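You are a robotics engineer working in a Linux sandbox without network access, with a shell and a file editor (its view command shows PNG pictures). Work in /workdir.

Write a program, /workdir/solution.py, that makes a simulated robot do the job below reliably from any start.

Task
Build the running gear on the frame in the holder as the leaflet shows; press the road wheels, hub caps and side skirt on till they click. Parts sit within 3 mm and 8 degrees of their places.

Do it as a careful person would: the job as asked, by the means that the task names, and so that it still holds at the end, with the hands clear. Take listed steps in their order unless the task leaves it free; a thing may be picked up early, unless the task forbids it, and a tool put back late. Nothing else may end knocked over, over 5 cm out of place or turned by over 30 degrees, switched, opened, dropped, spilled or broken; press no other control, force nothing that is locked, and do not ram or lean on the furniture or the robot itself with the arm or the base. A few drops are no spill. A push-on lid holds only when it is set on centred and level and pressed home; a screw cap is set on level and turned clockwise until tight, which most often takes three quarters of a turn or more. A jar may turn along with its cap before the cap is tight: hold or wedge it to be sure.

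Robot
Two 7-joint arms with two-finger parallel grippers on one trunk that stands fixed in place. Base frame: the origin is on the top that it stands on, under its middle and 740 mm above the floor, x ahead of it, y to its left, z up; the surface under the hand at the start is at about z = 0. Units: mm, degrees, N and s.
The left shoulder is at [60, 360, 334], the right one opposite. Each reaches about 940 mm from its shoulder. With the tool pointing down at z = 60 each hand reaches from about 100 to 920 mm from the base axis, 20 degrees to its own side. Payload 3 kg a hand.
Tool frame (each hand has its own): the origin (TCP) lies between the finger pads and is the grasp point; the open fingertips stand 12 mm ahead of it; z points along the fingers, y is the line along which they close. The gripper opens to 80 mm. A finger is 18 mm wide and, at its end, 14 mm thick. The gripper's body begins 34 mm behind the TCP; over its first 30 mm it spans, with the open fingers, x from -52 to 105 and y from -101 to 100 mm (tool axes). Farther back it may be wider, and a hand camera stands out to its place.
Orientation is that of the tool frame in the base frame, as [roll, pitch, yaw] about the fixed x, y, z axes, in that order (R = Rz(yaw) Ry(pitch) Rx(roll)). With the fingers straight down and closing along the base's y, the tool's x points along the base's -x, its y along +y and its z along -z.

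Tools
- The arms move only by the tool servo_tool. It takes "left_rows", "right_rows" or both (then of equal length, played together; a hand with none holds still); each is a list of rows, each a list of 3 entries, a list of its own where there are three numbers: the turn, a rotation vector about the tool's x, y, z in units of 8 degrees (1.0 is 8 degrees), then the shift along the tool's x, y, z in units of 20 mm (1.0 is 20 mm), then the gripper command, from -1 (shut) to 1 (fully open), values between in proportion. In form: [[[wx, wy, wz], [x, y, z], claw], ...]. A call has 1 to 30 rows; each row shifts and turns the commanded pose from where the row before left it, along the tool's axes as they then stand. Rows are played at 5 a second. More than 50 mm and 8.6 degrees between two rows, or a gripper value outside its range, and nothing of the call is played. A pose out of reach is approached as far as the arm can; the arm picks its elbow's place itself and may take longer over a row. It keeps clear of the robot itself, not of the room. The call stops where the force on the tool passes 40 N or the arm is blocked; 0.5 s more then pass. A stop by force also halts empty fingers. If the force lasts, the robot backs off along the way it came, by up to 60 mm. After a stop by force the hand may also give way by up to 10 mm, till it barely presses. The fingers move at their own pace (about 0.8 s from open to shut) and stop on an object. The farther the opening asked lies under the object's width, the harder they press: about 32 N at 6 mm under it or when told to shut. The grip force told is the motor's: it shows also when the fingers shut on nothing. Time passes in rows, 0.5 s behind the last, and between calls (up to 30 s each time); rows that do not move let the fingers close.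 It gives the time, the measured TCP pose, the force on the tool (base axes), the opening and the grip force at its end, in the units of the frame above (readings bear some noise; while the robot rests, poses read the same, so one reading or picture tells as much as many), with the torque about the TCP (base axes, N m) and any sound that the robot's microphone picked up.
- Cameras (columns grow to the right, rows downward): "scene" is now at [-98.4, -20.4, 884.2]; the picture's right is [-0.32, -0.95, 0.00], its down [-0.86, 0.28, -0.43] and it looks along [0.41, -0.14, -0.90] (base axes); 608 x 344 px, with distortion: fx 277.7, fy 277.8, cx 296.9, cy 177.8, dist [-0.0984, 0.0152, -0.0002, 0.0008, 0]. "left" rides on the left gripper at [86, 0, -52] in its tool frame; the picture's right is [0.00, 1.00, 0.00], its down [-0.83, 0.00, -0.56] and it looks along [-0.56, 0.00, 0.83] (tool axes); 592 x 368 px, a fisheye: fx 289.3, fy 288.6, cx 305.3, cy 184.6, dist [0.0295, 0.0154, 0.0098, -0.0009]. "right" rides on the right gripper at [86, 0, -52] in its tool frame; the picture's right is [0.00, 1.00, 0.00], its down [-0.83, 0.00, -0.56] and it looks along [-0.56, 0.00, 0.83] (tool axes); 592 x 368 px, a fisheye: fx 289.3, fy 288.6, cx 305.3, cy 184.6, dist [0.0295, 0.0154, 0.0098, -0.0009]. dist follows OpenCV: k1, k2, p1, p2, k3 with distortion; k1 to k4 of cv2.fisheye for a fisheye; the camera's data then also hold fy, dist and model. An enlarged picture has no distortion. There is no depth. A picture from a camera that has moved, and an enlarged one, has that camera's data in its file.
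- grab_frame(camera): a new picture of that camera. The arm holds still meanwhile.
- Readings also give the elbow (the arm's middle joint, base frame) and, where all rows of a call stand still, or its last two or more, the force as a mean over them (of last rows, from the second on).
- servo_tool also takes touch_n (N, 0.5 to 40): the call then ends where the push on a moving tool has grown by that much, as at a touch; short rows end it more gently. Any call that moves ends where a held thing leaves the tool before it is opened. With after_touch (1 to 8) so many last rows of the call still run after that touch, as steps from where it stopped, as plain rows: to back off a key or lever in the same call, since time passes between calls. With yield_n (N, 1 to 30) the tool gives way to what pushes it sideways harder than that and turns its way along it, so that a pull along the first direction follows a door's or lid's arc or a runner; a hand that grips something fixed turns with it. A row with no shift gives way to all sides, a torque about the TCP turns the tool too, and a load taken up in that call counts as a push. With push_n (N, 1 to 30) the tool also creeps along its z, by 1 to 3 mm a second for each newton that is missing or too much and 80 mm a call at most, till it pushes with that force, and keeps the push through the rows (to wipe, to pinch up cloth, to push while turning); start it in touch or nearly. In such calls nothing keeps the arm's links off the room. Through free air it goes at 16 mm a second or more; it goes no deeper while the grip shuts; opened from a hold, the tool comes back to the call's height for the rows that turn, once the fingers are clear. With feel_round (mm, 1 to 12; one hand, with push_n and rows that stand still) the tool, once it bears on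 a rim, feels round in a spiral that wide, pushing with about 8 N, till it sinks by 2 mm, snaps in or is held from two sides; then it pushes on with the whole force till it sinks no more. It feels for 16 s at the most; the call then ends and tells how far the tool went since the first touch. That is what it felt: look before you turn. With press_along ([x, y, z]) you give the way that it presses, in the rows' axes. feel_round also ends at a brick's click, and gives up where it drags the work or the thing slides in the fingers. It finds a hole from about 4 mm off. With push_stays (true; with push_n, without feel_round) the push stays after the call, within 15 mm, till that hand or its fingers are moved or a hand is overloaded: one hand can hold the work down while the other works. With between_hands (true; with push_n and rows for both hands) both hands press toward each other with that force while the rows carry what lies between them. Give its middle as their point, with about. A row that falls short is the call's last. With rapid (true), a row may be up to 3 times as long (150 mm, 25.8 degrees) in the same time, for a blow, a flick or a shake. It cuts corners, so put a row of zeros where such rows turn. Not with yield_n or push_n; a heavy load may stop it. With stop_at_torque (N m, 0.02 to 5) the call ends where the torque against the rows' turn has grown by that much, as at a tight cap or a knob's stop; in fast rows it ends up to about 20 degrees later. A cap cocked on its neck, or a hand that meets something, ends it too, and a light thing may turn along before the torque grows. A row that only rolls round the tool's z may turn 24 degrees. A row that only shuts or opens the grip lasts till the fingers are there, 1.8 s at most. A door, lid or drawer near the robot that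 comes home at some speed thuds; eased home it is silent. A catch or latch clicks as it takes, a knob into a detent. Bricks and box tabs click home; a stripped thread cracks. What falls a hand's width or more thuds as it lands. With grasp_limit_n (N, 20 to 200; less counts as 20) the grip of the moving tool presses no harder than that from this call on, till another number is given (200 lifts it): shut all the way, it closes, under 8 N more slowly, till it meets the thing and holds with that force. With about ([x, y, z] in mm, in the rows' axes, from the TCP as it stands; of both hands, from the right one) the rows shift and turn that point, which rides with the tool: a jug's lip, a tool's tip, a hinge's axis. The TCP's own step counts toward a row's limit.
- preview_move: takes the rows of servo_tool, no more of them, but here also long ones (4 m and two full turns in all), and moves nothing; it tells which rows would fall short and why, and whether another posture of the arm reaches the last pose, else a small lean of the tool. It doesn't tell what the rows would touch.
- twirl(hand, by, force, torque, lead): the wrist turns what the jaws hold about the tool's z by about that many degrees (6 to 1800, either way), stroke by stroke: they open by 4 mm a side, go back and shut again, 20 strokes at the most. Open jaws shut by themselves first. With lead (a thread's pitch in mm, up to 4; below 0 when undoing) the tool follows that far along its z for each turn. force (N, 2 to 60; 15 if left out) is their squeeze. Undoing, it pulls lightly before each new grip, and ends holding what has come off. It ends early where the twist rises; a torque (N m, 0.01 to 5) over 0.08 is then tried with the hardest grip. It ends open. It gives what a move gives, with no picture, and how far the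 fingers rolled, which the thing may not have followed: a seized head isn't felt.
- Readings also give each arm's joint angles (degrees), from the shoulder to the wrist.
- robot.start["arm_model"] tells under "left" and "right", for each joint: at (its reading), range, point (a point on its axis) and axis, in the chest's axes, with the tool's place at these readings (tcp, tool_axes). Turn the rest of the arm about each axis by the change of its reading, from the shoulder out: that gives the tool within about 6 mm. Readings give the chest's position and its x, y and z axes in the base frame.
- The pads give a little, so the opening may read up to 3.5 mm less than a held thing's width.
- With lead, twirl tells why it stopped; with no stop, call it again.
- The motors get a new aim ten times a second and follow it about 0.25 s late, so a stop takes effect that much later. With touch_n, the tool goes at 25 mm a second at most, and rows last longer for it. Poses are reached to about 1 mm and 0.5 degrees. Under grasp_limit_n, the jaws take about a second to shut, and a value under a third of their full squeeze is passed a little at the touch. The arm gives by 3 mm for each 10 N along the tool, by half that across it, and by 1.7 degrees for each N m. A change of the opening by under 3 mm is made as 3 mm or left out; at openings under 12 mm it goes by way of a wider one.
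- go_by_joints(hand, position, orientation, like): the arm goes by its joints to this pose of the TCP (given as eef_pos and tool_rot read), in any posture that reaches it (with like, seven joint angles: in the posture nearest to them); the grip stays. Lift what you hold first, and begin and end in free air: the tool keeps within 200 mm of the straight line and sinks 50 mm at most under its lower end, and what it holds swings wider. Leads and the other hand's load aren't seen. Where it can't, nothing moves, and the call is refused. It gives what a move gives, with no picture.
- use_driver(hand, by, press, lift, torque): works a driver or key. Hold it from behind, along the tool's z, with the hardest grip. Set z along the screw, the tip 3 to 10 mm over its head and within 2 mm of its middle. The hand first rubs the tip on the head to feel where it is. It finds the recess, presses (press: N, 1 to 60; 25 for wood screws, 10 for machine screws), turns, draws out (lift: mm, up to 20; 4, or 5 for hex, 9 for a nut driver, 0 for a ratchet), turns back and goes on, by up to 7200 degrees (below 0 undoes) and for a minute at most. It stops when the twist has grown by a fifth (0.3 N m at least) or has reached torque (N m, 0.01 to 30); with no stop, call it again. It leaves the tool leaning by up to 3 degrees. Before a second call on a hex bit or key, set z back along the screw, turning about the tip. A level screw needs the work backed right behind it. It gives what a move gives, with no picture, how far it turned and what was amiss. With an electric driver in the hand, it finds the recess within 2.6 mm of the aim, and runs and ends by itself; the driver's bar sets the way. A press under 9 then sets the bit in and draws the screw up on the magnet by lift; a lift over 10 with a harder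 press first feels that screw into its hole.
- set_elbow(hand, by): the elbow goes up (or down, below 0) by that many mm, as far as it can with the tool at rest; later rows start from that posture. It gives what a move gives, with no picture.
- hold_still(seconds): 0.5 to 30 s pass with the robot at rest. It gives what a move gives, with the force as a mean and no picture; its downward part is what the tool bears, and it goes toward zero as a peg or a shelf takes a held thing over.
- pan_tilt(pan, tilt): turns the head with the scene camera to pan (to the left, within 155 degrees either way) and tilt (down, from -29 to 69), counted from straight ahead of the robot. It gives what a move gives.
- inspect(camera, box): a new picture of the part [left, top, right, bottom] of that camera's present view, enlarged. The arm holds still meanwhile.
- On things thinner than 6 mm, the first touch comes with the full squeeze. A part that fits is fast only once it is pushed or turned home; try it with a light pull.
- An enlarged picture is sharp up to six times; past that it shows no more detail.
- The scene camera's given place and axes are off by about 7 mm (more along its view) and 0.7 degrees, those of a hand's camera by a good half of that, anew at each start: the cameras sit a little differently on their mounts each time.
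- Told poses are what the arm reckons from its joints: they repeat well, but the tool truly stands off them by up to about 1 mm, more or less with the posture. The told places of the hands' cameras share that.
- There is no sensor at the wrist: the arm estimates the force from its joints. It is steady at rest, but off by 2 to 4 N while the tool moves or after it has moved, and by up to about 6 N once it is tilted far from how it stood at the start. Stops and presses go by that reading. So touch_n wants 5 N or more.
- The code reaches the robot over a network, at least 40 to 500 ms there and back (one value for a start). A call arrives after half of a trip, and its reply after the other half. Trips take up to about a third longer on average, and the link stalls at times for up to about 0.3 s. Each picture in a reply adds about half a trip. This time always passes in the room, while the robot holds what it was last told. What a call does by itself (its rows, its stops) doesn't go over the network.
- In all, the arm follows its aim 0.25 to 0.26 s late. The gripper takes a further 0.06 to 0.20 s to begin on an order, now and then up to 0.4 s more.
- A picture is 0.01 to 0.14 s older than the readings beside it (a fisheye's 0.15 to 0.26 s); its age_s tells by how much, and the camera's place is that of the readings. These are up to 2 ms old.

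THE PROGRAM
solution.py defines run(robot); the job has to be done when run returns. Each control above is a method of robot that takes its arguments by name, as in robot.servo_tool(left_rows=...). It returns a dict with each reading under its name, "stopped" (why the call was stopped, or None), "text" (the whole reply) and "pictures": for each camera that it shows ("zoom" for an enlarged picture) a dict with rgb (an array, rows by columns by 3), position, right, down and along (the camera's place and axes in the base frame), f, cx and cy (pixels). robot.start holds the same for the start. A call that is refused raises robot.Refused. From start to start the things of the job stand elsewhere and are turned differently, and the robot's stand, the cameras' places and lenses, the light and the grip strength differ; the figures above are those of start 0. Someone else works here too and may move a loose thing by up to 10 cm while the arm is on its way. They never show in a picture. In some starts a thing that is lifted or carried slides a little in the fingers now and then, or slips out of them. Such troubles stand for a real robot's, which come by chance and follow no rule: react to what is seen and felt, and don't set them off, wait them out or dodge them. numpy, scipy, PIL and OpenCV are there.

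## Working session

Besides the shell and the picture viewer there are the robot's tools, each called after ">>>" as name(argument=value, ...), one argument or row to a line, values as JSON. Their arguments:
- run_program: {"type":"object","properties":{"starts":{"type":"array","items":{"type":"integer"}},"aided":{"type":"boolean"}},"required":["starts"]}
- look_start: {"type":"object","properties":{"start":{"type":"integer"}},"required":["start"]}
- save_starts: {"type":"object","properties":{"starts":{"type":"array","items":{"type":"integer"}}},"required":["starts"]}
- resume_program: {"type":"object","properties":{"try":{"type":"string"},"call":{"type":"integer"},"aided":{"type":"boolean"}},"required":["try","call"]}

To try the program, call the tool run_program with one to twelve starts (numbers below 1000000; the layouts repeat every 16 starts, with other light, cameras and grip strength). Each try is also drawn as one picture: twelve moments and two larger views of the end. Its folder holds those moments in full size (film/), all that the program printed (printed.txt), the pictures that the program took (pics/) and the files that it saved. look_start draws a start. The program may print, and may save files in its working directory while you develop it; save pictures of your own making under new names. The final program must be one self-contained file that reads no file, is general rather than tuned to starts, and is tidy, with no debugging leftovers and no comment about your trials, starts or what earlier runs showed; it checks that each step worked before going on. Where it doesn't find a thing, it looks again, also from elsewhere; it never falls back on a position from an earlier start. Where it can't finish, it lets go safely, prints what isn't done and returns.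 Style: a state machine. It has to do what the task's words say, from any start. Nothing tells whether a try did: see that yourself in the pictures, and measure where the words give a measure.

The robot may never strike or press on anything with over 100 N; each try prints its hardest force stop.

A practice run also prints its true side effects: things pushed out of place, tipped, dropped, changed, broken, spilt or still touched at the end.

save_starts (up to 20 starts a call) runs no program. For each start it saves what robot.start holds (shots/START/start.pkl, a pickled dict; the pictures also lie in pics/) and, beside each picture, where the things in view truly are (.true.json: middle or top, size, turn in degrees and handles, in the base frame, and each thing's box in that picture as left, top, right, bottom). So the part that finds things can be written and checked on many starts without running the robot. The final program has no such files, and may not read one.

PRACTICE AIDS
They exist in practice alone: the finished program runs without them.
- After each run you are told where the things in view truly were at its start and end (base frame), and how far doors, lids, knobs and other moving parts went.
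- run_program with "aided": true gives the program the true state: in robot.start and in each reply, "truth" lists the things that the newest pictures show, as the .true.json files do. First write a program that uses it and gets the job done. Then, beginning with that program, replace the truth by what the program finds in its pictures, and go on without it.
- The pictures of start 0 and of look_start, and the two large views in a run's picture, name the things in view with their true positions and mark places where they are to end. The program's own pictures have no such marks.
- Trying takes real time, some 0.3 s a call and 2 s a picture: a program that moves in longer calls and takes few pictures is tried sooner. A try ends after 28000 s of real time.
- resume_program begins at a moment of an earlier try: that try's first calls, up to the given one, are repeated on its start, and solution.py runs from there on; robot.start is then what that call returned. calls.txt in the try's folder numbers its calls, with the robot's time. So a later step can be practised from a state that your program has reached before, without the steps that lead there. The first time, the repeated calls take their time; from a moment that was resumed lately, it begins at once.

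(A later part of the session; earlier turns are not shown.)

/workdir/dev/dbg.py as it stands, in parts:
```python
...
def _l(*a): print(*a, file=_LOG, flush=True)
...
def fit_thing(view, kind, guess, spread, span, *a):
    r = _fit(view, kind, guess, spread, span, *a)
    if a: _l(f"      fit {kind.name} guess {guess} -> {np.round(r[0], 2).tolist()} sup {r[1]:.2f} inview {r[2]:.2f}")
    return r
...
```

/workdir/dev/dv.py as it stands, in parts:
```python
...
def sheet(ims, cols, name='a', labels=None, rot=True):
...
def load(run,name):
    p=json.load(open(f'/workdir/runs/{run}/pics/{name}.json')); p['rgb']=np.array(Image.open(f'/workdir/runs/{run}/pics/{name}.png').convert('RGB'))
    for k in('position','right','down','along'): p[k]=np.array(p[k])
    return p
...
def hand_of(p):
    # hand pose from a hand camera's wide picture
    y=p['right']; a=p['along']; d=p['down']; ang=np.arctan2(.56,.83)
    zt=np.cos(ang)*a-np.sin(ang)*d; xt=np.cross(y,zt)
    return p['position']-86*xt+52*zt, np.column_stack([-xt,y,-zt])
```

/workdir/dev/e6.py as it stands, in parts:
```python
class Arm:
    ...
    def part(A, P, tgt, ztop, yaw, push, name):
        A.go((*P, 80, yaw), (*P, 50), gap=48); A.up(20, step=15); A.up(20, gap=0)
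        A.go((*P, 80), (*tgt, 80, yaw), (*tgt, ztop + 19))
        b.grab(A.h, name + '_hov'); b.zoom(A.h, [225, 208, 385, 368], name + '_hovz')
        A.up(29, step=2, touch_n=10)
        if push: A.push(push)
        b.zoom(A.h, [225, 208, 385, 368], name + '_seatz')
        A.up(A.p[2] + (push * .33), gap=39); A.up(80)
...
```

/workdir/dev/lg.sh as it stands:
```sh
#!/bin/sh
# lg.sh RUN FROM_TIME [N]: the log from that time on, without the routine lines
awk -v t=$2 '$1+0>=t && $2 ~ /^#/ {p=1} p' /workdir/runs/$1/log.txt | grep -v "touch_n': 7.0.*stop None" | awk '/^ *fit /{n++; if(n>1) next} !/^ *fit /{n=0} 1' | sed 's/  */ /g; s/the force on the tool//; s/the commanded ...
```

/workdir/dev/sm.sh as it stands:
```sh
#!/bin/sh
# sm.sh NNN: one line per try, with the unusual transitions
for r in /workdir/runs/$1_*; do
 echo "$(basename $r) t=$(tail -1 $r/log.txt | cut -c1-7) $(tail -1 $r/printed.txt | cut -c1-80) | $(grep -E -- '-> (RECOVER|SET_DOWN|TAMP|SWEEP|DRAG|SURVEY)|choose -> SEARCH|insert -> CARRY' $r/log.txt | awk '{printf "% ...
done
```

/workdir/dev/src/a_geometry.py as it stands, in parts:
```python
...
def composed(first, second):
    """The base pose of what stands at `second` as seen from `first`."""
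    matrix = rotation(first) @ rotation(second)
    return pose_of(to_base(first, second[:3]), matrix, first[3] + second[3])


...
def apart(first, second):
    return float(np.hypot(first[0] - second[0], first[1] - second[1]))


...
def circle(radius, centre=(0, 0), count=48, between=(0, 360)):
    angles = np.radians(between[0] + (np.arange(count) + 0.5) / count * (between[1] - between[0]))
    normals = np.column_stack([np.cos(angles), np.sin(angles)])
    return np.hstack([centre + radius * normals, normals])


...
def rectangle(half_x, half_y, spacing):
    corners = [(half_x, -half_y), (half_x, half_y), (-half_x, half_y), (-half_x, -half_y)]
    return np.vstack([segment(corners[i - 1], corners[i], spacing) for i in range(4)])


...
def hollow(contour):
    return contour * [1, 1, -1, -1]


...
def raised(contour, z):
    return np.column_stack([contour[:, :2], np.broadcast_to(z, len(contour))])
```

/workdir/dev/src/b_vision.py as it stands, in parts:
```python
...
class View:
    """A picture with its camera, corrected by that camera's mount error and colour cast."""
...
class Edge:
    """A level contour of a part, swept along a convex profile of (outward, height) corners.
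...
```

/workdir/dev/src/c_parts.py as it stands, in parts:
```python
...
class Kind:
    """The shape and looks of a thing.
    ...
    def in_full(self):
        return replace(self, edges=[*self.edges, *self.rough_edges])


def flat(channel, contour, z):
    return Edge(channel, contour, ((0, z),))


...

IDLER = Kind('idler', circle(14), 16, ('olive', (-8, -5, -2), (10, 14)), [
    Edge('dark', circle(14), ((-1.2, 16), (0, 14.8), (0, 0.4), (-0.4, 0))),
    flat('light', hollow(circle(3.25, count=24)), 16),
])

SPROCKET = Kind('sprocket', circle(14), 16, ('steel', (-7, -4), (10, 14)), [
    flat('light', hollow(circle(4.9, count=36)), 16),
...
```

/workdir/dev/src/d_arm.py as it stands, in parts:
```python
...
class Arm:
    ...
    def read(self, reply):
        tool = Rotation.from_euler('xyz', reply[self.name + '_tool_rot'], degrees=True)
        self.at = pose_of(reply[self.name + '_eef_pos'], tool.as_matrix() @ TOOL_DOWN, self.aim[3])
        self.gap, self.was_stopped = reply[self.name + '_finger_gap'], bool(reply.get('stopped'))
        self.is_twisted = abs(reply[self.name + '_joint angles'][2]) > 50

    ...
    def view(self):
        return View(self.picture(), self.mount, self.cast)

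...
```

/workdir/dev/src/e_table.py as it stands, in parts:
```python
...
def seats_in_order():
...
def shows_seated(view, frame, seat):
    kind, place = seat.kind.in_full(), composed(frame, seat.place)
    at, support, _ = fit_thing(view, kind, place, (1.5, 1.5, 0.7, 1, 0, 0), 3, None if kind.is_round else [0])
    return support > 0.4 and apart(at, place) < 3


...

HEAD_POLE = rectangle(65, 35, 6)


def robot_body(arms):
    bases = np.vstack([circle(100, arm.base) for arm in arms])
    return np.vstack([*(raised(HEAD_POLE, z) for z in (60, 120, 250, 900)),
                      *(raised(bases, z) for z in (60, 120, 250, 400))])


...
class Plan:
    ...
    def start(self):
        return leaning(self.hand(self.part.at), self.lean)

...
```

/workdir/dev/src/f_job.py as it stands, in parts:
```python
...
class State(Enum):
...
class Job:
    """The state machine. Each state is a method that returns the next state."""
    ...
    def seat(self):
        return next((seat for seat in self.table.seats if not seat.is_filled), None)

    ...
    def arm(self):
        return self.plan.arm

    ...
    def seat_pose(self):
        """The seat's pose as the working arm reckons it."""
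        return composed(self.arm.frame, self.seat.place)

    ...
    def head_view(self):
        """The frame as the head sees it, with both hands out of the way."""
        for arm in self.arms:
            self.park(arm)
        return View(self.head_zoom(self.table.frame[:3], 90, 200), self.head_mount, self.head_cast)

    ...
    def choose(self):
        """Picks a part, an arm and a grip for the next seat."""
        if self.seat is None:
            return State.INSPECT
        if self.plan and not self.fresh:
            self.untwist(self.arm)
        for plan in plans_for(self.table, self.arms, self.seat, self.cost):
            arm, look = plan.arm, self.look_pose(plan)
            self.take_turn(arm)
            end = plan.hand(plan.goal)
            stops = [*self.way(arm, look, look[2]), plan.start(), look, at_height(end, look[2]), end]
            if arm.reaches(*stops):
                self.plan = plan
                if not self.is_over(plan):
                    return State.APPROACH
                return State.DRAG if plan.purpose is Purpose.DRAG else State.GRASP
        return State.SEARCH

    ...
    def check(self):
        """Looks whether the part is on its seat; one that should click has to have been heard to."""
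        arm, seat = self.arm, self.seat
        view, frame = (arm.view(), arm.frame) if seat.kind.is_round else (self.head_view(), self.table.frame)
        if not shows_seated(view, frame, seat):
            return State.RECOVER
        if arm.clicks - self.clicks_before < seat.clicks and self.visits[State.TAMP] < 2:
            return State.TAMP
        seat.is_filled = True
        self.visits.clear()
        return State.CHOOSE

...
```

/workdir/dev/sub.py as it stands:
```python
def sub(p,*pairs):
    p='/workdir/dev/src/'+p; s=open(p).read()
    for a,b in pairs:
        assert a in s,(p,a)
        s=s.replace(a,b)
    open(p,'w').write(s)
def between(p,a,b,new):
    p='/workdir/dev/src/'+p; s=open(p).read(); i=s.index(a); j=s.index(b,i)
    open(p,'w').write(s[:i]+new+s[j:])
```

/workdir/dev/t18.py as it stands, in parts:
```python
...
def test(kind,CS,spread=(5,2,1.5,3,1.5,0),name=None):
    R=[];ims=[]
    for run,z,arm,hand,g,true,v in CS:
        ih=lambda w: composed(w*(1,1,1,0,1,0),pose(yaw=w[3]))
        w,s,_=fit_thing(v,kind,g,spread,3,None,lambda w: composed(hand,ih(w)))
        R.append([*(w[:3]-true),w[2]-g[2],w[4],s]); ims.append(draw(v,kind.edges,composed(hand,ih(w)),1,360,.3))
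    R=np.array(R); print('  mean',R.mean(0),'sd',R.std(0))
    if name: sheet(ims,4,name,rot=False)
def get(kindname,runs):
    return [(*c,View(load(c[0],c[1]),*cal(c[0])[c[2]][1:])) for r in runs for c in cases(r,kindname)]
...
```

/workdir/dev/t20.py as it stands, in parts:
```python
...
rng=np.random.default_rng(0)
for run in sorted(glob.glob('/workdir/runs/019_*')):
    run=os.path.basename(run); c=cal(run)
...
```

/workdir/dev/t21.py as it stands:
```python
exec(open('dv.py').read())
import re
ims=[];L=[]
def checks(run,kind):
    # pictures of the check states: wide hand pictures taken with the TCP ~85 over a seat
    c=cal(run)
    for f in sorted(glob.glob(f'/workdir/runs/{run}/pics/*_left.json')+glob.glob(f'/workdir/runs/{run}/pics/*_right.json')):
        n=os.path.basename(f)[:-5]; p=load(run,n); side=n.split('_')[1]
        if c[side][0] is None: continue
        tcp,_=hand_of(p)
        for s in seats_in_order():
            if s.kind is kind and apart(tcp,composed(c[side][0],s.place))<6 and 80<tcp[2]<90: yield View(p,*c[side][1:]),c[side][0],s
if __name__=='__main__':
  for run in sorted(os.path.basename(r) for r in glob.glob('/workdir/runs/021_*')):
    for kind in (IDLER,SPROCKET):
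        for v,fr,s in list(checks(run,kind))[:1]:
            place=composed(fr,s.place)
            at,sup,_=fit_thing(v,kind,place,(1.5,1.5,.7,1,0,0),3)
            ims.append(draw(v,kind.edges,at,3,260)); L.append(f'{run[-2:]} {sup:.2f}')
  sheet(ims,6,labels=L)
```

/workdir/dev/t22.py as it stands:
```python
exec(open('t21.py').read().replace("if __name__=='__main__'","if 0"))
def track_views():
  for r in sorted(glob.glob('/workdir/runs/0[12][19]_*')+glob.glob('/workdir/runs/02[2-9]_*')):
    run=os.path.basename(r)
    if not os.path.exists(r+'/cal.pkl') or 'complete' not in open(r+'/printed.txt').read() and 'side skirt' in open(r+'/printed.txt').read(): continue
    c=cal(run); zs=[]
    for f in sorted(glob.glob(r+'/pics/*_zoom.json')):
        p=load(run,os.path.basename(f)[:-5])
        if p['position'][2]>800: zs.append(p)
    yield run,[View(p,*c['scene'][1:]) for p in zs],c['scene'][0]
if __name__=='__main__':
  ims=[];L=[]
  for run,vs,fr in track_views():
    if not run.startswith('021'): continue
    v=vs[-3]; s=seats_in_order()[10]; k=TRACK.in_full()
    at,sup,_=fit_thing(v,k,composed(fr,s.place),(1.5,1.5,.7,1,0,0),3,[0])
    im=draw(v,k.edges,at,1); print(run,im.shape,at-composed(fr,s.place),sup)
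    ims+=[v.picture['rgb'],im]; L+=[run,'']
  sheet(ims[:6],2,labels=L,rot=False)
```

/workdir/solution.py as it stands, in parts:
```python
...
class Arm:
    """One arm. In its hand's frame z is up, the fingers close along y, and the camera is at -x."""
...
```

View /workdir/runs/021_start34/film.png

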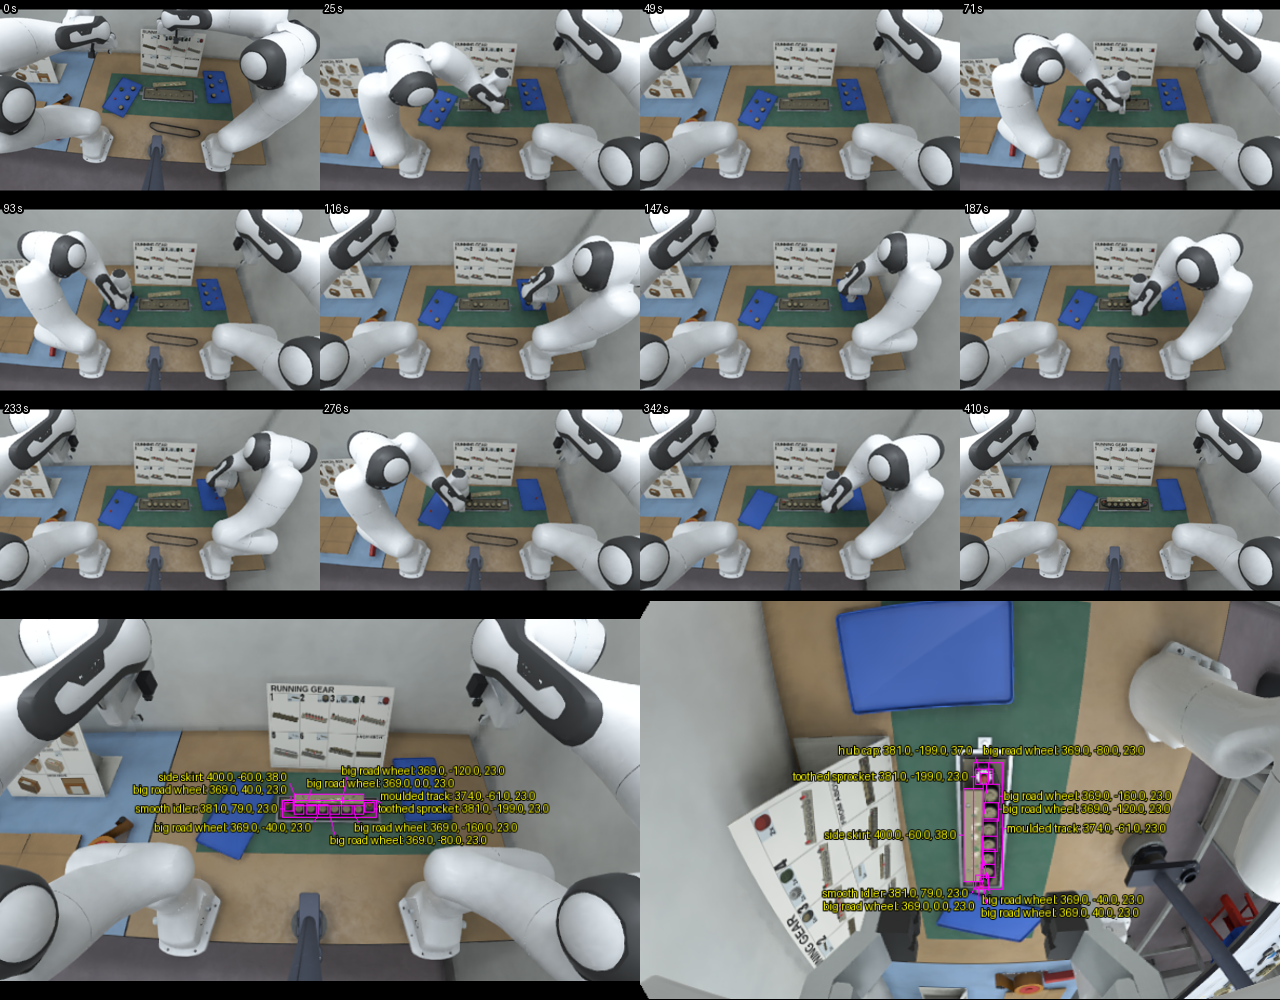

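```bash
cd /workdir/dev; python3 - <<'E'
exec(open('sub.py').read())
sub('e_table.py',("HEAD_POLE = rectangle(65, 35, 6)\n","""HEAD_POLE = np.vstack([raised(rectangle(65, 35, 6), 40),
                       *(raised(rectangle(35, 35, 6), z) for z in (120, 250, 900))])
"""),
("""    return np.vstack([*(raised(HEAD_POLE, z) for z in (60, 120, 250, 900)),
                      *(raised(bases, z) for z in (60, 120, 250, 400))])""","""    return np.vstack([HEAD_POLE, *(raised(bases, z) for z in (60, 120, 250, 400))])"""))
E
cat > t23.py <<'E'
exec(open('t21.py').read().replace("if __name__=='__main__'","if 0"))
exec(open('t18.py').read().replace("if __name__=='__main__'","if 0").split('\n',1)[1])
runs=sorted(os.path.basename(r) for r in glob.glob('/workdir/runs/021_*')+glob.glob('/workdir/runs/019_*'))
C=[x for run in runs for x in list(checks(run,IDLER))[:1]]
CS=get('idler',runs)
for r in (None,10.6,11,11.3,11.6,12):
    extra=[] if r is None else [flat('light',hollow(circle(r)),16)]
    k=replace(IDLER,edges=IDLER.edges+extra)
    print(r,[round(float(fit_thing(v,k,composed(fr,s.place),(1.5,1.5,.7,1,0,0),3)[1]),2) for v,fr,s in C]); test(k,CS)
k=replace(IDLER,edges=IDLER.edges+[Edge('olive', circle(14), IDLER.edges[0].profile)])
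print('olive',[round(float(fit_thing(v,k,composed(fr,s.place),(1.5,1.5,.7,1,0,0),3)[1]),2) for v,fr,s in C]); test(k,CS)
E
python3 t23.py
```

```text
None [0.55, 0.52, 0.61, 0.5, 0.53, 0.58, 0.36, 0.57, 0.43, 0.48]
  mean [-0.22  0.11  0.69  0.25  0.2   0.82] sd [0.31 0.32 0.47 0.25 0.28 0.05]
10.6 [0.4, 0.4, 0.39, 0.39, 0.36, 0.38, 0.37, 0.47, 0.37, 0.39]
  mean [-0.27  0.13  1.31  0.88 -3.32  0.64] sd [0.8  0.31 0.64 0.45 2.02 0.04]
11 [0.56, 0.54, 0.68, 0.57, 0.6, 0.54, 0.51, 0.6, 0.44, 0.49]
  mean [-0.1   0.13  0.96  0.52 -1.78  0.75] sd [0.45 0.33 0.53 0.28 1.68 0.07]
11.3 [0.62, 0.59, 0.72, 0.59, 0.64, 0.61, 0.6, 0.64, 0.49, 0.52]
  mean [-0.01  0.14  0.79  0.36 -1.22  0.74] sd [0.52 0.33 0.5  0.24 1.94 0.1 ]
11.6 [0.61, 0.57, 0.71, 0.58, 0.65, 0.61, 0.57, 0.63, 0.49, 0.51]
  mean [-0.04  0.12  0.76  0.33 -0.85  0.69] sd [0.36 0.32 0.51 0.23 1.96 0.1 ]
12 [0.59, 0.53, 0.57, 0.6, 0.59, 0.52, 0.49, 0.57, 0.41, 0.5]
  mean [-0.52  0.06  1.    0.57 -0.27  0.63] sd [0.66 0.35 0.63 0.48 1.88 0.06]
olive [0.61, 0.63, 0.67, 0.64, 0.65, 0.64, 0.6, 0.61, 0.47, 0.6]
  mean [-0.13  0.11  0.63  0.2   0.    0.78] sd [0.3  0.32 0.47 0.26 0.33 0.03]
```

```bash
cd /workdir/dev; python3 - <<'E'
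exec(open('sub.py').read())
between('c_parts.py',"IDLER = Kind(","SPROCKET = Kind(",'''IDLER_SIDE = ((-1.2, 16), (0, 14.8), (0, 0.4), (-0.4, 0))
IDLER = Kind('idler', circle(14), 16, ('olive', (-8, -5, -2), (10, 14)), [
    Edge('dark', circle(14), IDLER_SIDE),
    flat('light', hollow(circle(3.25, count=24)), 16),
], rough_edges=(Edge('olive', circle(14), IDLER_SIDE),))

''')
sub('e_table.py',("return support > 0.4 and apart","return support > 0.55 * kind.least and apart"))
sub('f_job.py',("""        view, frame = (arm.view(), arm.frame) if seat.kind.is_round else (self.head_view(), self.table.frame)
        if not shows_seated(view, frame, seat):
            return State.RECOVER
""","""        if not (seat.kind.is_round and shows_seated(arm.view(), arm.frame, seat)
                or shows_seated(self.head_view(), self.table.frame, seat)):
            return State.RECOVER
"""),
("""        if self.plan and not self.fresh:
""","""        for part in self.table.loose:
            if self.plan and part.kind is self.seat.kind and apart(part.at, self.seat_pose()) < 4:
                self.table.loose.remove(part)
                return State.TAMP
        if self.plan and not self.fresh:
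"""))
E
cat > t24.py <<'E'
exec(open('t22.py').read().replace("if __name__=='__main__'","if 0"))
run='021_start37'; c=cal(run)
fs=sorted(glob.glob(f'/workdir/runs/{run}/pics/*_zoom.json'))[-3:]
for f in fs[1:2]:
    v=View(load(run,os.path.basename(f)[:-5]),*c['scene'][1:])
    for s in seats_in_order():
        place=composed(c['scene'][0],s.place); at,sup,_=fit_thing(v,s.kind.in_full(),place,(1.5,1.5,.7,1,0,0),3,None if s.kind.is_round else [0]); print(s.name,round(sup,2),round(apart(at,place),1))
E
python3 t24.py
cat > fake.py <<'E'

# ---- development: made-up slips
import random as _rd
_play = Arm.play
_FAKE = {'on': False}
def _fplay(self, rows, **o):
    if _FAKE['on'] and len(rows) > 5 and not o:
        _FAKE['on'] = False
        k = _rd.randrange(1, min(len(rows) - 2, 25))
        rows = [[r[0], r[1], (self.gap + 5) / 40 - 1 if i >= k else r[2]] for i, r in enumerate(rows[:k + 3])]
        _play(self, rows)
        r = _play(self, [[[0, 0, 0], [0, 0, 0], -1]])
        _l(f"      FAKE slip at row {k} hand {np.array(r[self.name + '_eef_pos'])}")
        return r | {'stopped': 'fake'}
    return _play(self, rows, **o)
Arm.play = _fplay
_carry = Job.carry
_done = set()
def _fcarry(self):
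    if not _done: _rd.seed(int(abs(self.robot.start['left_eef_pos'][0]) * 10) + SEED)
    if self.seat.name not in _done:
        _done.add(self.seat.name); _FAKE['on'] = _rd.random() < CHANCE(self.seat.kind)
    r = _carry(self); _FAKE['on'] = False
    return r
Job.carry = _fcarry
E
sh mk.sh dev/dbg.py
```

```text
road wheel 3 1.0 0.4
road wheel 2 1.0 0.3
road wheel 1 1.0 0.4
road wheel 4 1.0 0.4
road wheel 5 1.0 0.5
road wheel 6 1.0 0.5
sprocket 0.94 0.6
idler 0.79 0.6
front hub cap 0.0 0.0
rear hub cap 0.0 0.0
track 0.21 4.8
side skirt 0.51 6.5
```

>>> run_program(
  starts=[42,32,37,44,45,46,47,35],
)

```text
start 42: the program ran to its end; ended at 539 s after 351 calls; force stops 0; side effects: none; picture: runs/023_start42/film.png
truly, at the start (base frame, mm): smooth idler middle [437.0, 356.0, 14.0], turned -100.0 degrees; toothed sprocket middle [315.0, -369.0, 14.0], turned -93.0 degrees; moulded track middle [120.0, 72.0, 9.0], turned 85.0 degrees; big road wheel middle [306.0, 307.0, 14.0], turned -100.0 degrees; big road wheel middle [385.0, 292.0, 14.0], turned -100.0 degrees; big road wheel middle [463.0, 277.0, 14.0], turned -100.0 degrees; big road wheel middle [199.0, -290.0, 14.0], turned -93.0 degrees; big road wheel middle [279.0, -295.0, 14.0], turned -93.0 degrees; big road wheel middle [359.0, -300.0, 14.0], turned -93.0 degrees; hub cap middle [359.0, 370.0, 11.0], turned -100.0 degrees; side skirt middle [427.0, -96.0, 6.0], turned 104.0 degrees; leaflet middle [597.0, -30.0, 133.0], turned -92.0 degrees; blue kitting tray middle [391.0, 327.0, 7.0], turned -100.0 degrees; track side frame middle [330.0, -10.0, 25.0], turned -90.0 degrees
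truly, at the end (base frame, mm): smooth idler middle [331.0, 129.0, 23.0], turned -101.0 degrees; toothed sprocket middle [331.0, -149.0, 23.0], turned -96.0 degrees; moulded track middle [324.0, -9.0, 23.0], turned -90.0 degrees; big road wheel middle [319.0, -70.0, 23.0], turned -103.0 degrees; big road wheel middle [319.0, 50.0, 23.0], turned -103.0 degrees; big road wheel middle [319.0, 90.0, 23.0], turned -87.0 degrees; big road wheel middle [319.0, -110.0, 23.0], turned -123.0 degrees; big road wheel middle [319.0, -30.0, 23.0], turned -94.0 degrees; big road wheel middle [319.0, 10.0, 23.0], turned -94.0 degrees; hub cap middle [331.0, 129.0, 37.0], turned -103.0 degrees; hub cap middle [331.0, -149.0, 37.0], turned -34.0 degrees; side skirt middle [350.0, -10.0, 38.0], turned -90.0 degrees; blue kitting tray middle [391.0, 327.0, 7.0], turned -100.0 degrees
The running gear is complete.

start 32: the program ran to its end; ended at 706 s after 403 calls; force stops 0; side effects: none; picture: runs/023_start32/film.png
truly, at the start (base frame, mm): smooth idler middle [336.0, 248.0, 14.0], turned -92.0 degrees; toothed sprocket middle [428.0, -461.0, 14.0], turned -76.0 degrees; moulded track middle [244.0, -63.0, 11.0], turned 88.0 degrees; big road wheel middle [213.0, 180.0, 14.0], turned -92.0 degrees; big road wheel middle [293.0, 177.0, 14.0], turned -92.0 degrees; big road wheel middle [373.0, 175.0, 14.0], turned -92.0 degrees; big road wheel middle [294.0, -419.0, 14.0], turned -76.0 degrees; big road wheel middle [372.0, -400.0, 14.0], turned -76.0 degrees; big road wheel middle [450.0, -381.0, 14.0], turned -76.0 degrees; hub cap middle [256.0, 251.0, 11.0], turned -92.0 degrees; side skirt middle [487.0, -78.0, 6.0], turned -83.0 degrees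; leaflet middle [643.0, -85.0, 133.0], turned -89.0 degrees; track side frame middle [380.0, -110.0, 25.0], turned -90.0 degrees; blue kitting tray middle [294.0, 213.0, 7.0], turned -92.0 degrees; blue kitting tray middle [381.0, -435.0, 7.0], turned -76.0 degrees
truly, at the end (base frame, mm): smooth idler middle [381.0, 29.0, 23.0], turned -92.0 degrees; toothed sprocket middle [381.0, -249.0, 23.0], turned -80.0 degrees; moulded track middle [375.0, -110.0, 23.0], turned -90.0 degrees; big road wheel middle [369.0, -170.0, 23.0], turned -92.0 degrees; big road wheel middle [369.0, -50.0, 23.0], turned -92.0 degrees; big road wheel middle [369.0, -90.0, 23.0], turned -92.0 degrees; big road wheel middle [369.0, -210.0, 23.0], turned -107.0 degrees; big road wheel middle [369.0, -10.0, 23.0], turned -60.0 degrees; big road wheel middle [369.0, -130.0, 23.0], turned -76.0 degrees; hub cap middle [381.0, -249.0, 37.0], turned -92.0 degrees; hub cap middle [381.0, 29.0, 37.0], turned -76.0 degrees; side skirt middle [390.0, -109.0, 31.0], turned -90.0 degrees; blue kitting tray middle [381.0, -435.0, 7.0], turned -76.0 degrees
Not done: side skirt

start 37: the program ran to its end; ended at 449 s after 337 calls; force stops 1, the hardest at 40 N; side effects: none; picture: runs/023_start37/film.png
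truly, at the start (base frame, mm): smooth idler middle [444.0, 389.0, 14.0], turned -92.0 degrees; toothed sprocket middle [364.0, -421.0, 14.0], turned -120.0 degrees; moulded track middle [231.0, -29.0, 11.0], turned -76.0 degrees; big road wheel middle [322.0, 321.0, 14.0], turned -92.0 degrees; big road wheel middle [402.0, 318.0, 14.0], turned -92.0 degrees; big road wheel middle [482.0, 315.0, 14.0], turned -92.0 degrees; big road wheel middle [296.0, -298.0, 14.0], turned -120.0 degrees; big road wheel middle [365.0, -338.0, 14.0], turned -120.0 degrees; big road wheel middle [435.0, -379.0, 14.0], turned -120.0 degrees; hub cap middle [364.0, 392.0, 11.0], turned -92.0 degrees; hub cap middle [295.0, -381.0, 11.0], turned -120.0 degrees; side skirt middle [464.0, -3.0, 6.0], turned -84.0 degrees; leaflet middle [644.0, -6.0, 133.0], turned -91.0 degrees; track side frame middle [380.0, -10.0, 25.0], turned -90.0 degrees; blue kitting tray middle [403.0, 354.0, 7.0], turned -92.0 degrees; red tape gun middle [158.0, 704.0, 29.0], turned 10.0 degrees
truly, at the end (base frame, mm): smooth idler middle [381.0, 129.0, 23.0], turned -89.0 degrees; toothed sprocket middle [382.0, -148.0, 23.0], turned -109.0 degrees; moulded track middle [375.0, -11.0, 23.0], turned -90.0 degrees; big road wheel middle [369.0, -110.0, 23.0], turned -108.0 degrees; big road wheel middle [369.0, 50.0, 23.0], turned -92.0 degrees; big road wheel middle [369.0, 90.0, 23.0], turned -76.0 degrees; big road wheel middle [369.0, -70.0, 23.0], turned -120.0 degrees; big road wheel middle [369.0, 10.0, 23.0], turned -120.0 degrees; big road wheel middle [369.0, -30.0, 23.0], turned -120.0 degrees; hub cap middle [381.0, 129.0, 37.0], turned -95.0 degrees; hub cap middle [381.0, -149.0, 37.0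], turned -120.0 degrees; side skirt middle [400.0, -10.0, 38.0], turned -90.0 degrees; blue kitting tray middle [403.0, 354.0, 7.0], turned -92.0 degrees; blue kitting tray middle [347.0, -370.0, 7.0], turned -120.0 degrees
The running gear is complete.

start 44: the program ran to its end; ended at 491 s after 352 calls; force stops 0; side effects: none; picture: runs/023_start44/film.png
truly, at the start (base frame, mm): smooth idler middle [401.0, 451.0, 14.0], turned -94.0 degrees; toothed sprocket middle [395.0, -309.0, 14.0], turned -105.0 degrees; moulded track middle [266.0, 112.0, 11.0], turned -90.0 degrees; big road wheel middle [276.0, 388.0, 14.0], turned -94.0 degrees; big road wheel middle [356.0, 382.0, 14.0], turned -94.0 degrees; big road wheel middle [435.0, 377.0, 14.0], turned -94.0 degrees; big road wheel middle [297.0, -209.0, 14.0], turned -105.0 degrees; big road wheel middle [375.0, -229.0, 14.0], turned -105.0 degrees; big road wheel middle [452.0, -249.0, 14.0], turned -105.0 degrees; hub cap middle [321.0, 457.0, 11.0], turned -94.0 degrees; hub cap middle [318.0, -288.0, 11.0], turned -105.0 degrees; side skirt middle [502.0, 18.0, 6.0], turned -85.0 degrees; leaflet middle [649.0, 82.0, 133.0], turned -89.0 degrees; blue kitting tray middle [358.0, 418.0, 7.0], turned -94.0 degrees; track side frame middle [380.0, 90.0, 25.0], turned -90.0 degrees
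truly, at the end (base frame, mm): smooth idler middle [381.0, 229.0, 23.0], turned -94.0 degrees; toothed sprocket middle [381.0, -48.0, 23.0], turned -102.0 degrees; moulded track middle [375.0, 92.0, 23.0], turned -90.0 degrees; big road wheel middle [369.0, -10.0, 23.0], turned -110.0 degrees; big road wheel middle [369.0, 150.0, 23.0], turned -94.0 degrees; big road wheel middle [369.0, 110.0, 23.0], turned -94.0 degrees; big road wheel middle [369.0, 30.0, 23.0], turned -105.0 degrees; big road wheel middle [369.0, 190.0, 23.0], turned -119.0 degrees; big road wheel middle [369.0, 70.0, 23.0], turned -104.0 degrees; hub cap middle [381.0, 229.0, 37.0], turned -98.0 degrees; hub cap middle [381.0, -49.0, 37.0], turned -89.0 degrees; side skirt middle [400.0, 90.0, 38.0], turned -90.0 degrees; blue kitting tray middle [358.0, 418.0, 7.0], turned -94.0 degrees
The running gear is complete.

start 45: the program ran to its end; ended at 531 s after 348 calls; force stops 1, the hardest at 40 N; side effects: none; picture: runs/023_start45/film.png
truly, at the start (base frame, mm): smooth idler middle [538.0, 411.0, 14.0], turned -97.0 degrees; toothed sprocket middle [335.0, -321.0, 14.0], turned -91.0 degrees; moulded track middle [202.0, -10.0, 10.0], turned 112.0 degrees; big road wheel middle [411.0, 353.0, 14.0], turned -97.0 degrees; big road wheel middle [490.0, 344.0, 14.0], turned -97.0 degrees; big road wheel middle [570.0, 335.0, 14.0], turned -97.0 degrees; big road wheel middle [216.0, -247.0, 14.0], turned -91.0 degrees; big road wheel middle [296.0, -248.0, 14.0], turned -91.0 degrees; big road wheel middle [376.0, -249.0, 14.0], turned -91.0 degrees; hub cap middle [459.0, 420.0, 11.0], turned -97.0 degrees; hub cap middle [255.0, -319.0, 11.0],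 turned -91.0 degrees; side skirt middle [487.0, 88.0, 6.0], turned 96.0 degrees; blue kitting tray middle [494.0, 380.0, 7.0], turned -97.0 degrees; leaflet middle [648.0, 40.0, 133.0], turned -90.0 degrees; track side frame middle [380.0, 40.0, 25.0], turned -90.0 degrees; red tape gun middle [158.0, 754.0, 29.0], turned 10.0 degrees
truly, at the end (base frame, mm): smooth idler middle [381.0, 178.0, 23.0], turned -108.0 degrees; toothed sprocket middle [381.0, -99.0, 23.0], turned -96.0 degrees; moulded track middle [375.0, 40.0, 23.0], turned -90.0 degrees; big road wheel middle [369.0, 59.0, 23.0], turned -97.0 degrees; big road wheel middle [369.0, 99.0, 23.0], turned -97.0 degrees; big road wheel middle [369.0, 139.0, 23.0], turned -81.0 degrees; big road wheel middle [369.0, -21.0, 23.0], turned -75.0 degrees; big road wheel middle [369.0, 19.0, 23.0], turned -91.0 degrees; big road wheel middle [369.0, -61.0, 23.0], turned -178.0 degrees; hub cap middle [381.0, 178.0, 37.0], turned -101.0 degrees; hub cap middle [381.0, -100.0, 37.0], turned -61.0 degrees; side skirt middle [400.0, 39.0, 38.0], turned -90.0 degrees
The running gear is complete.

start 46: the program ran to its end; ended at 484 s after 342 calls; force stops 0; side effects: none; picture: runs/023_start46/film.png
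truly, at the start (base frame, mm): smooth idler middle [372.0, 355.0, 14.0], turned -97.0 degrees; toothed sprocket middle [325.0, -342.0, 14.0], turned -83.0 degrees; moulded track middle [202.0, 44.0, 10.0], turned -63.0 degrees; big road wheel middle [245.0, 298.0, 14.0], turned -97.0 degrees; big road wheel middle [324.0, 288.0, 14.0], turned -97.0 degrees; big road wheel middle [404.0, 279.0, 14.0], turned -97.0 degrees; big road wheel middle [198.0, -285.0, 14.0], turned -83.0 degrees; big road wheel middle [277.0, -275.0, 14.0], turned -83.0 degrees; big road wheel middle [356.0, -266.0, 14.0], turned -83.0 degrees; hub cap middle [293.0, 365.0, 11.0], turned -97.0 degrees; side skirt middle [481.0, 11.0, 6.0], turned -98.0 degrees; leaflet middle [647.0, 53.0, 133.0], turned -91.0 degrees; track side frame middle [380.0, -10.0, 25.0], turned -90.0 degrees; blue kitting tray middle [328.0, 324.0, 7.0], turned -97.0 degrees
truly, at the end (base frame, mm): smooth idler middle [381.0, 129.0, 23.0], turned -100.0 degrees; toothed sprocket middle [382.0, -149.0, 23.0], turned -5.0 degrees; moulded track middle [374.0, -9.0, 23.0], turned -90.0 degrees; big road wheel middle [369.0, -70.0, 23.0], turned -127.0 degrees; big road wheel middle [369.0, 90.0, 23.0], turned -81.0 degrees; big road wheel middle [369.0, 50.0, 23.0], turned -97.0 degrees; big road wheel middle [369.0, -110.0, 23.0], turned -102.0 degrees; big road wheel middle [369.0, -30.0, 23.0], turned -83.0 degrees; big road wheel middle [369.0, 10.0, 23.0], turned -82.0 degrees; hub cap middle [381.0, 129.0, 37.0], turned -98.0 degrees; hub cap middle [381.0, -149.0, 37.0], turned -17.0 degrees; side skirt middle [400.0, -10.0, 38.0], turned -90.0 degrees
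The running gear is complete.

start 47: the program ran to its end; ended at 491 s after 225 calls; force stops 1, the hardest at 40 N; side effects: none; picture: runs/023_start47/film.png
truly, at the start (base frame, mm): smooth idler middle [388.0, 439.0, 14.0], turned -88.0 degrees; toothed sprocket middle [313.0, -337.0, 14.0], turned -92.0 degrees; moulded track middle [211.0, 15.0, 10.0], turned -63.0 degrees; big road wheel middle [271.0, 362.0, 14.0], turned -88.0 degrees; big road wheel middle [351.0, 365.0, 14.0], turned -88.0 degrees; big road wheel middle [431.0, 369.0, 14.0], turned -88.0 degrees; big road wheel middle [195.0, -261.0, 14.0], turned -92.0 degrees; big road wheel middle [275.0, -264.0, 14.0], turned -92.0 degrees; big road wheel middle [355.0, -266.0, 14.0], turned -92.0 degrees; hub cap middle [308.0, 436.0, 11.0], turned -88.0 degrees; side skirt middle [503.0, 12.0, 6.0], turned -93.0 degrees; leaflet middle [645.0, 37.0, 133.0], turned -91.0 degrees; track side frame middle [380.0, 40.0, 25.0], turned -90.0 degrees; blue kitting tray middle [349.0, 401.0, 7.0], turned -88.0 degrees
truly, at the end (base frame, mm): smooth idler middle [388.0, 439.0, 14.0], turned -88.0 degrees; toothed sprocket middle [313.0, -337.0, 14.0], turned -92.0 degrees; moulded track middle [211.0, 15.0, 10.0], turned -63.0 degrees; big road wheel middle [369.0, -20.0, 23.0], turned -87.0 degrees; big road wheel middle [369.0, 140.0, 23.0], turned -79.0 degrees; big road wheel middle [369.0, 100.0, 23.0], turned -88.0 degrees; big road wheel middle [168.0, -245.0, 14.0], turned -91.0 degrees; big road wheel middle [369.0, 20.0, 23.0], turned -92.0 degrees; big road wheel middle [369.0, 60.0, 23.0], turned -92.0 degrees; hub cap middle [308.0, 436.0, 11.0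], turned -88.0 degrees; hub cap middle [233.0, -334.0, 11.0], turned -92.0 degrees; side skirt middle [503.0, 12.0, 6.0], turned -93.0 degrees; blue kitting tray middle [349.0, 401.0, 7.0], turned -88.0 degrees
Not done: road wheel 6, sprocket, idler, front hub cap, rear hub cap, track, side skirt

start 35: the program ran to its end; ended at 531 s after 338 calls; force stops 0; side effects: none; picture: runs/023_start35/film.png
truly, at the start (base frame, mm): smooth idler middle [466.0, 369.0, 14.0], turned -82.0 degrees; toothed sprocket middle [420.0, -396.0, 14.0], turned -86.0 degrees; moulded track middle [130.0, -7.0, 9.0], turned -81.0 degrees; big road wheel middle [357.0, 282.0, 14.0], turned -82.0 degrees; big road wheel middle [436.0, 293.0, 14.0], turned -82.0 degrees; big road wheel middle [515.0, 303.0, 14.0], turned -82.0 degrees; big road wheel middle [296.0, -332.0, 14.0], turned -86.0 degrees; big road wheel middle [375.0, -327.0, 14.0], turned -86.0 degrees; big road wheel middle [455.0, -322.0, 14.0], turned -86.0 degrees; hub cap middle [387.0, 359.0, 11.0], turned -82.0 degrees; hub cap middle [340.0, -401.0, 11.0], turned -86.0 degrees; side skirt middle [284.0, 13.0, 6.0], turned -84.0 degrees; leaflet middle [644.0, -17.0, 133.0], turned -89.0 degrees; blue kitting tray middle [431.0, 328.0, 7.0], turned -82.0 degrees; track side frame middle [380.0, -10.0, 25.0], turned -90.0 degrees
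truly, at the end (base frame, mm): smooth idler middle [381.0, 128.0, 23.0], turned -81.0 degrees; toothed sprocket middle [381.0, -149.0, 23.0], turned -97.0 degrees; moulded track middle [375.0, -10.0, 23.0], turned -90.0 degrees; big road wheel middle [369.0, 10.0, 23.0], turned -82.0 degrees; big road wheel middle [369.0, 50.0, 23.0], turned -80.0 degrees; big road wheel middle [369.0, 90.0, 23.0], turned -66.0 degrees; big road wheel middle [369.0, -110.0, 23.0], turned -82.0 degrees; big road wheel middle [369.0, -30.0, 23.0], turned -86.0 degrees; big road wheel middle [369.0, -70.0, 23.0], turned -86.0 degrees; hub cap middle [381.0, 129.0, 37.0], turned -77.0 degrees; hub cap middle [381.0, -149.0, 37.0], turned -85.0 degrees; side skirt middle [400.0, -10.0, 38.0], turned -90.0 degrees; blue kitting tray middle [378.0, -363.0, 7.0], turned -86.0 degrees; blue kitting tray middle [431.0, 328.0, 7.0], turned -82.0 degrees
The running gear is complete.
```

```bash
cd /workdir; dev/sm.sh 023 | cut -c1-330; echo; grep -n "side skirt" runs/023_start32/log.txt | head -1 | cut -c1-20; t=$(grep "side skirt" runs/023_start32/log.txt | head -1 | awk '{print $1}'); dev/lg.sh 023_start32 $t 48 | cut -c1-180
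```

```text
023_start32 t= 704.9  Not done: side skirt | 271:carry>SET_DOWN 522:choose>DRAG 547:carry>RECOVER 555:search>SWEEP 629:search>SWEEP 704:search>SWEEP  feel=1 tw=0 lim=0 prev=0
023_start35 t= 529.6  The running gear is complete. | 312:choose>SEARCH 409:carry>SET_DOWN  feel=0 tw=0 lim=0 prev=0
023_start37 t= 449.1  The running gear is complete. | 404:choose>DRAG  feel=0 tw=0 lim=1 prev=0
023_start42 t= 538.5  The running gear is complete. | 250:carry>SET_DOWN 484:carry>SET_DOWN  feel=0 tw=2 lim=0 prev=0
023_start44 t= 491.0  The running gear is complete. | 343:carry>SET_DOWN 380:grasp>RECOVER 446:choose>DRAG  feel=1 tw=0 lim=0 prev=0
023_start45 t= 530.6  The running gear is complete. | 450:choose>DRAG 475:carry>SET_DOWN  feel=1 tw=3 lim=1 prev=0
023_start46 t= 484.0  The running gear is complete. | 245:carry>SET_DOWN  feel=0 tw=0 lim=0 prev=0
023_start47 t= 490.4  Not done: road wheel 6, sprocket, idler, front hub cap, rear hub cap, track, sid | 308:grasp>RECOVER 312:choose>SEARCH 319:choose>SEARCH 319:search>SWEEP 390:choose>SEARCH 399:choose>SEARCH 399:choose>SEARCH 399:search>SWEEP 482:choose>SEARCH  feel=0 tw=7 lim=1 prev=0

223: 517.0 #314-315 
 517.0 #311-314 check -> CHOOSE at [399.9 380.4 450.1 -90. 0. -0.1] gap 60.9 tw 0
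 517.0 #314-315 choose -> APPROACH side skirt DRAG right part [487.2 -77.7 2. 6.6] start [487.2 -77.7 23. 6.6 0. 0. ] open 80 room 23.1 goal [471.2 -77.7 2. -0. ]
 522.7 #315-317 approach -> CHOOSE side[486. -78.2 2. 6.6]
 522.7 #317-318 choose -> DRAG side skirt DRAG right part [486. -78.2 2. 6.6] start [486. -78.2 23. 6.6 0. 0. ] open 80 room 24.0 goal [474. -78.2 2. -0. ]
 #321 {'touch_n': 7.0} pos [485.7 -78.1 22.7] F [ 0. 1.3 -0.3] gap 79.9 heard None stop row 4 (right hand):  changed by as much as was asked; 
 #322 {'push_n': 8} pos [474.8 -78.3 22.9] F [-1.3 1. 6.7] gap 79.9 heard None stop None
 533.7 #318-324 drag -> CHOOSE at [473.1 -78.3 73.8 -0.1 -0.2 0. ] gap 79.9 tw 0
 533.7 #324-325 choose -> APPROACH side skirt SEAT right part [474. -78.2 2. -0. ] start [474. -93.2 16.5 90. 0. -4. ] open 50 room 5.3 goal [ 399.9 -109.9 33. -0. ]
 538.3 #325-327 approach -> CHOOSE side[474.1 -79.4 2. 1.5]
 538.3 #327-328 choose -> GRASP side skirt SEAT right part [474.1 -79.4 2. 1.5] start [474.5 -94.4 16.5 91.5 0. -4. ] open 50 room 5.4 goal [ 399.9 -109.9 33. -0. ]
 545.4 #328-332 grasp -> CARRY at [474.8 -94.5 16.9 91.5 -0.1 -4.1] gap 33.3 tw 0 part-seat [ 76.2 31.1 -30.9]
 #333 {} pos [ 399.8 -124.9 98.8] F [-0.1 3.5 0.1] gap 0.0 heard None stop row 7 (right hand): the held thing left the tool; 
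 547.4 #332-333 carry -> RECOVER at [ 399.8 -124.9 98.8 89.8 0.1 0.1] gap 0.0 tw 0 part-seat [ 0.6 0.6 50.9]
 550.5 #333-336 recover -> SEARCH 
 555.6 #336-341 search -> SWEEP 
 623.0 #341-367 sweep -> SEARCH 
 629.3 #367-372 search -> SWEEP 
 698.2 #372-398 sweep -> SEARCH 
 704.9 #398-403 search -> SWEEP 
 704.9 #403-403 withdraw -> END at [ 399.6 -379.7 449.4 90.1 -0.1 -0.1] gap 50.3 tw 0
```

```bash
cd /workdir; t=$(grep "wheel 6" runs/023_start47/log.txt | head -1 | awk '{print $1}'); dev/lg.sh 023_start47 $t 14 | cut -c1-200
```

```text
 295.9 #155-158 choose -> APPROACH road wheel 6 STAGE left part [ 195.7 -261. 5.8 0. ] start [ 196.3 -258.6 21.4 -105. -12. 0. ] open 48 room 5.9 goal [ 249.4 -260.4 6. 0. ]
 302.1 #158-160 approach -> CHOOSE road[ 195. -261.3 5.9] spro[ 312. -337.6 6. ] hub [ 232.2 -334.9 6. ]
 302.1 #160-161 choose -> GRASP road wheel 6 STAGE left part [ 195. -261.3 5.9 0. ] start [ 196.2 -259.1 21.4 -120. -12. 0. ] open 48 room 11.1 goal [ 249.4 -260.4 6. 0. ]
 #164 {'touch_n': 7.0} pos [ 196.4 -260. 35.3] F [1.2 0.5 2.7] gap 48.3 heard None stop row 4 (left hand):  changed by as much as was asked; 
 308.8 #161-164 grasp -> RECOVER at [ 196.4 -260. 35.3 -120. -11.8 0.1] gap 48.3 tw 0
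 312.1 #164-167 recover -> CHOOSE road[ 168. -245.8 6. ] spro[ 312.7 -337.8 6. ] hub [ 232.9 -335.1 5.9]
 312.1 #167-167 choose -> SEARCH road wheel 6 STAGE left part [ 195. -261.3 5.9 0. ] start [ 196.2 -259.1 21.4 -120. -12. 0. ] open 48 room 11.1 goal [ 249.4 -260.4 6. 0. ]
 319.2 #167-172 search -> CHOOSE road[ 165.6 -245. 6. ] spro[ 311. -337.5 6. ] idle[387.6 437.8 6. ] hub [307.7 435. 6. ] hub [ 230.8 -334.8 6. ] trac[210.4 14.9 2. 27.6] side[502.8 10.9 2. -2.9]
 319.2 #172-172 choose -> SEARCH road wheel 6 STAGE left part [ 195. -261.3 5.9 0. ] start [ 196.2 -259.1 21.4 -120. -12. 0. ] open 48 room 11.1 goal [ 249.4 -260.4 6. 0. ]
 319.2 #172-175 search -> SWEEP spro[ 311. -337.6 6. ] idle[387.6 437.8 6. ] hub [307.6 435. 6. ] hub [ 230.8 -334.8 6. ] trac[210.4 14.9 2. 27.6] side[502.7 10.9 2. -2.9]
 390.9 #175-193 sweep -> CHOOSE road[ 167.4 -244.1 6. ]
 390.9 #193-193 choose -> SEARCH road wheel 6 STAGE left part [ 195. -261.3 5.9 0. ] start [ 196.2 -259.1 21.4 -120. -12. 0. ] open 48 room 11.1 goal [ 249.4 -260.4 6. 0. ]
 399.1 #193-198 search -> CHOOSE road[ 165.6 -245. 6. ] spro[ 311.1 -337.5 6. ] idle[387.6 437.8 6. ] hub [307.7 435. 6. ] hub [ 230.8 -334.8 6. ] trac[210.3 14.9 2. 27.6] side[502.8 10.9 2. -3. ]
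 399.1 #198-198 choose -> SEARCH road wheel 6 STAGE left part [ 195. -261.3 5.9 0. ] start [ 196.2 -259.1 21.4 -120. -12. 0. ] open 48 room 11.1 goal [ 249.4 -260.4 6. 0. ]
```

```bash
cd /workdir/dev; ls ../runs/023_start32/pics/*.png | xargs -n1 basename | tail -52 | head -16 | tr '\n' ' '; python3 - <<'E'
exec(open('dv.py').read())
run='023_start32'
fs=sorted(os.path.basename(f)[:-4] for f in glob.glob(f'/workdir/runs/{run}/pics/*.png'))
import re
# first hand picture with the TCP near z=150 over the frame at the end
c=[n for n in fs if n.endswith('right') and abs(hand_of(load(run,n))[0]-[400,-125,150]).max()<8]
i=fs.index(c[0]); print(fs[i:i+5])
ims=[load(run,fs[i])['rgb'][::-1,::-1]]+[load(run,fs[i+2])['rgb']]
ims=[cv2.resize(m,None,fx=1.4,fy=1.4,interpolation=cv2.INTER_CUBIC) for m in ims]
sheet(ims,2,rot=False)
E
```

```text
198_right.png 206_zoom.png 220_right.png 223_right.png 232_zoom.png 246_right.png 251_left.png 261_zoom.png 275_left.png 280_right.png 288_zoom.png 297_right.png 301_right.png 309_zoom.png 323_right.png 328_left.png ['381_right', '384_zoom', '385_zoom', '386_zoom', '388_left']
```

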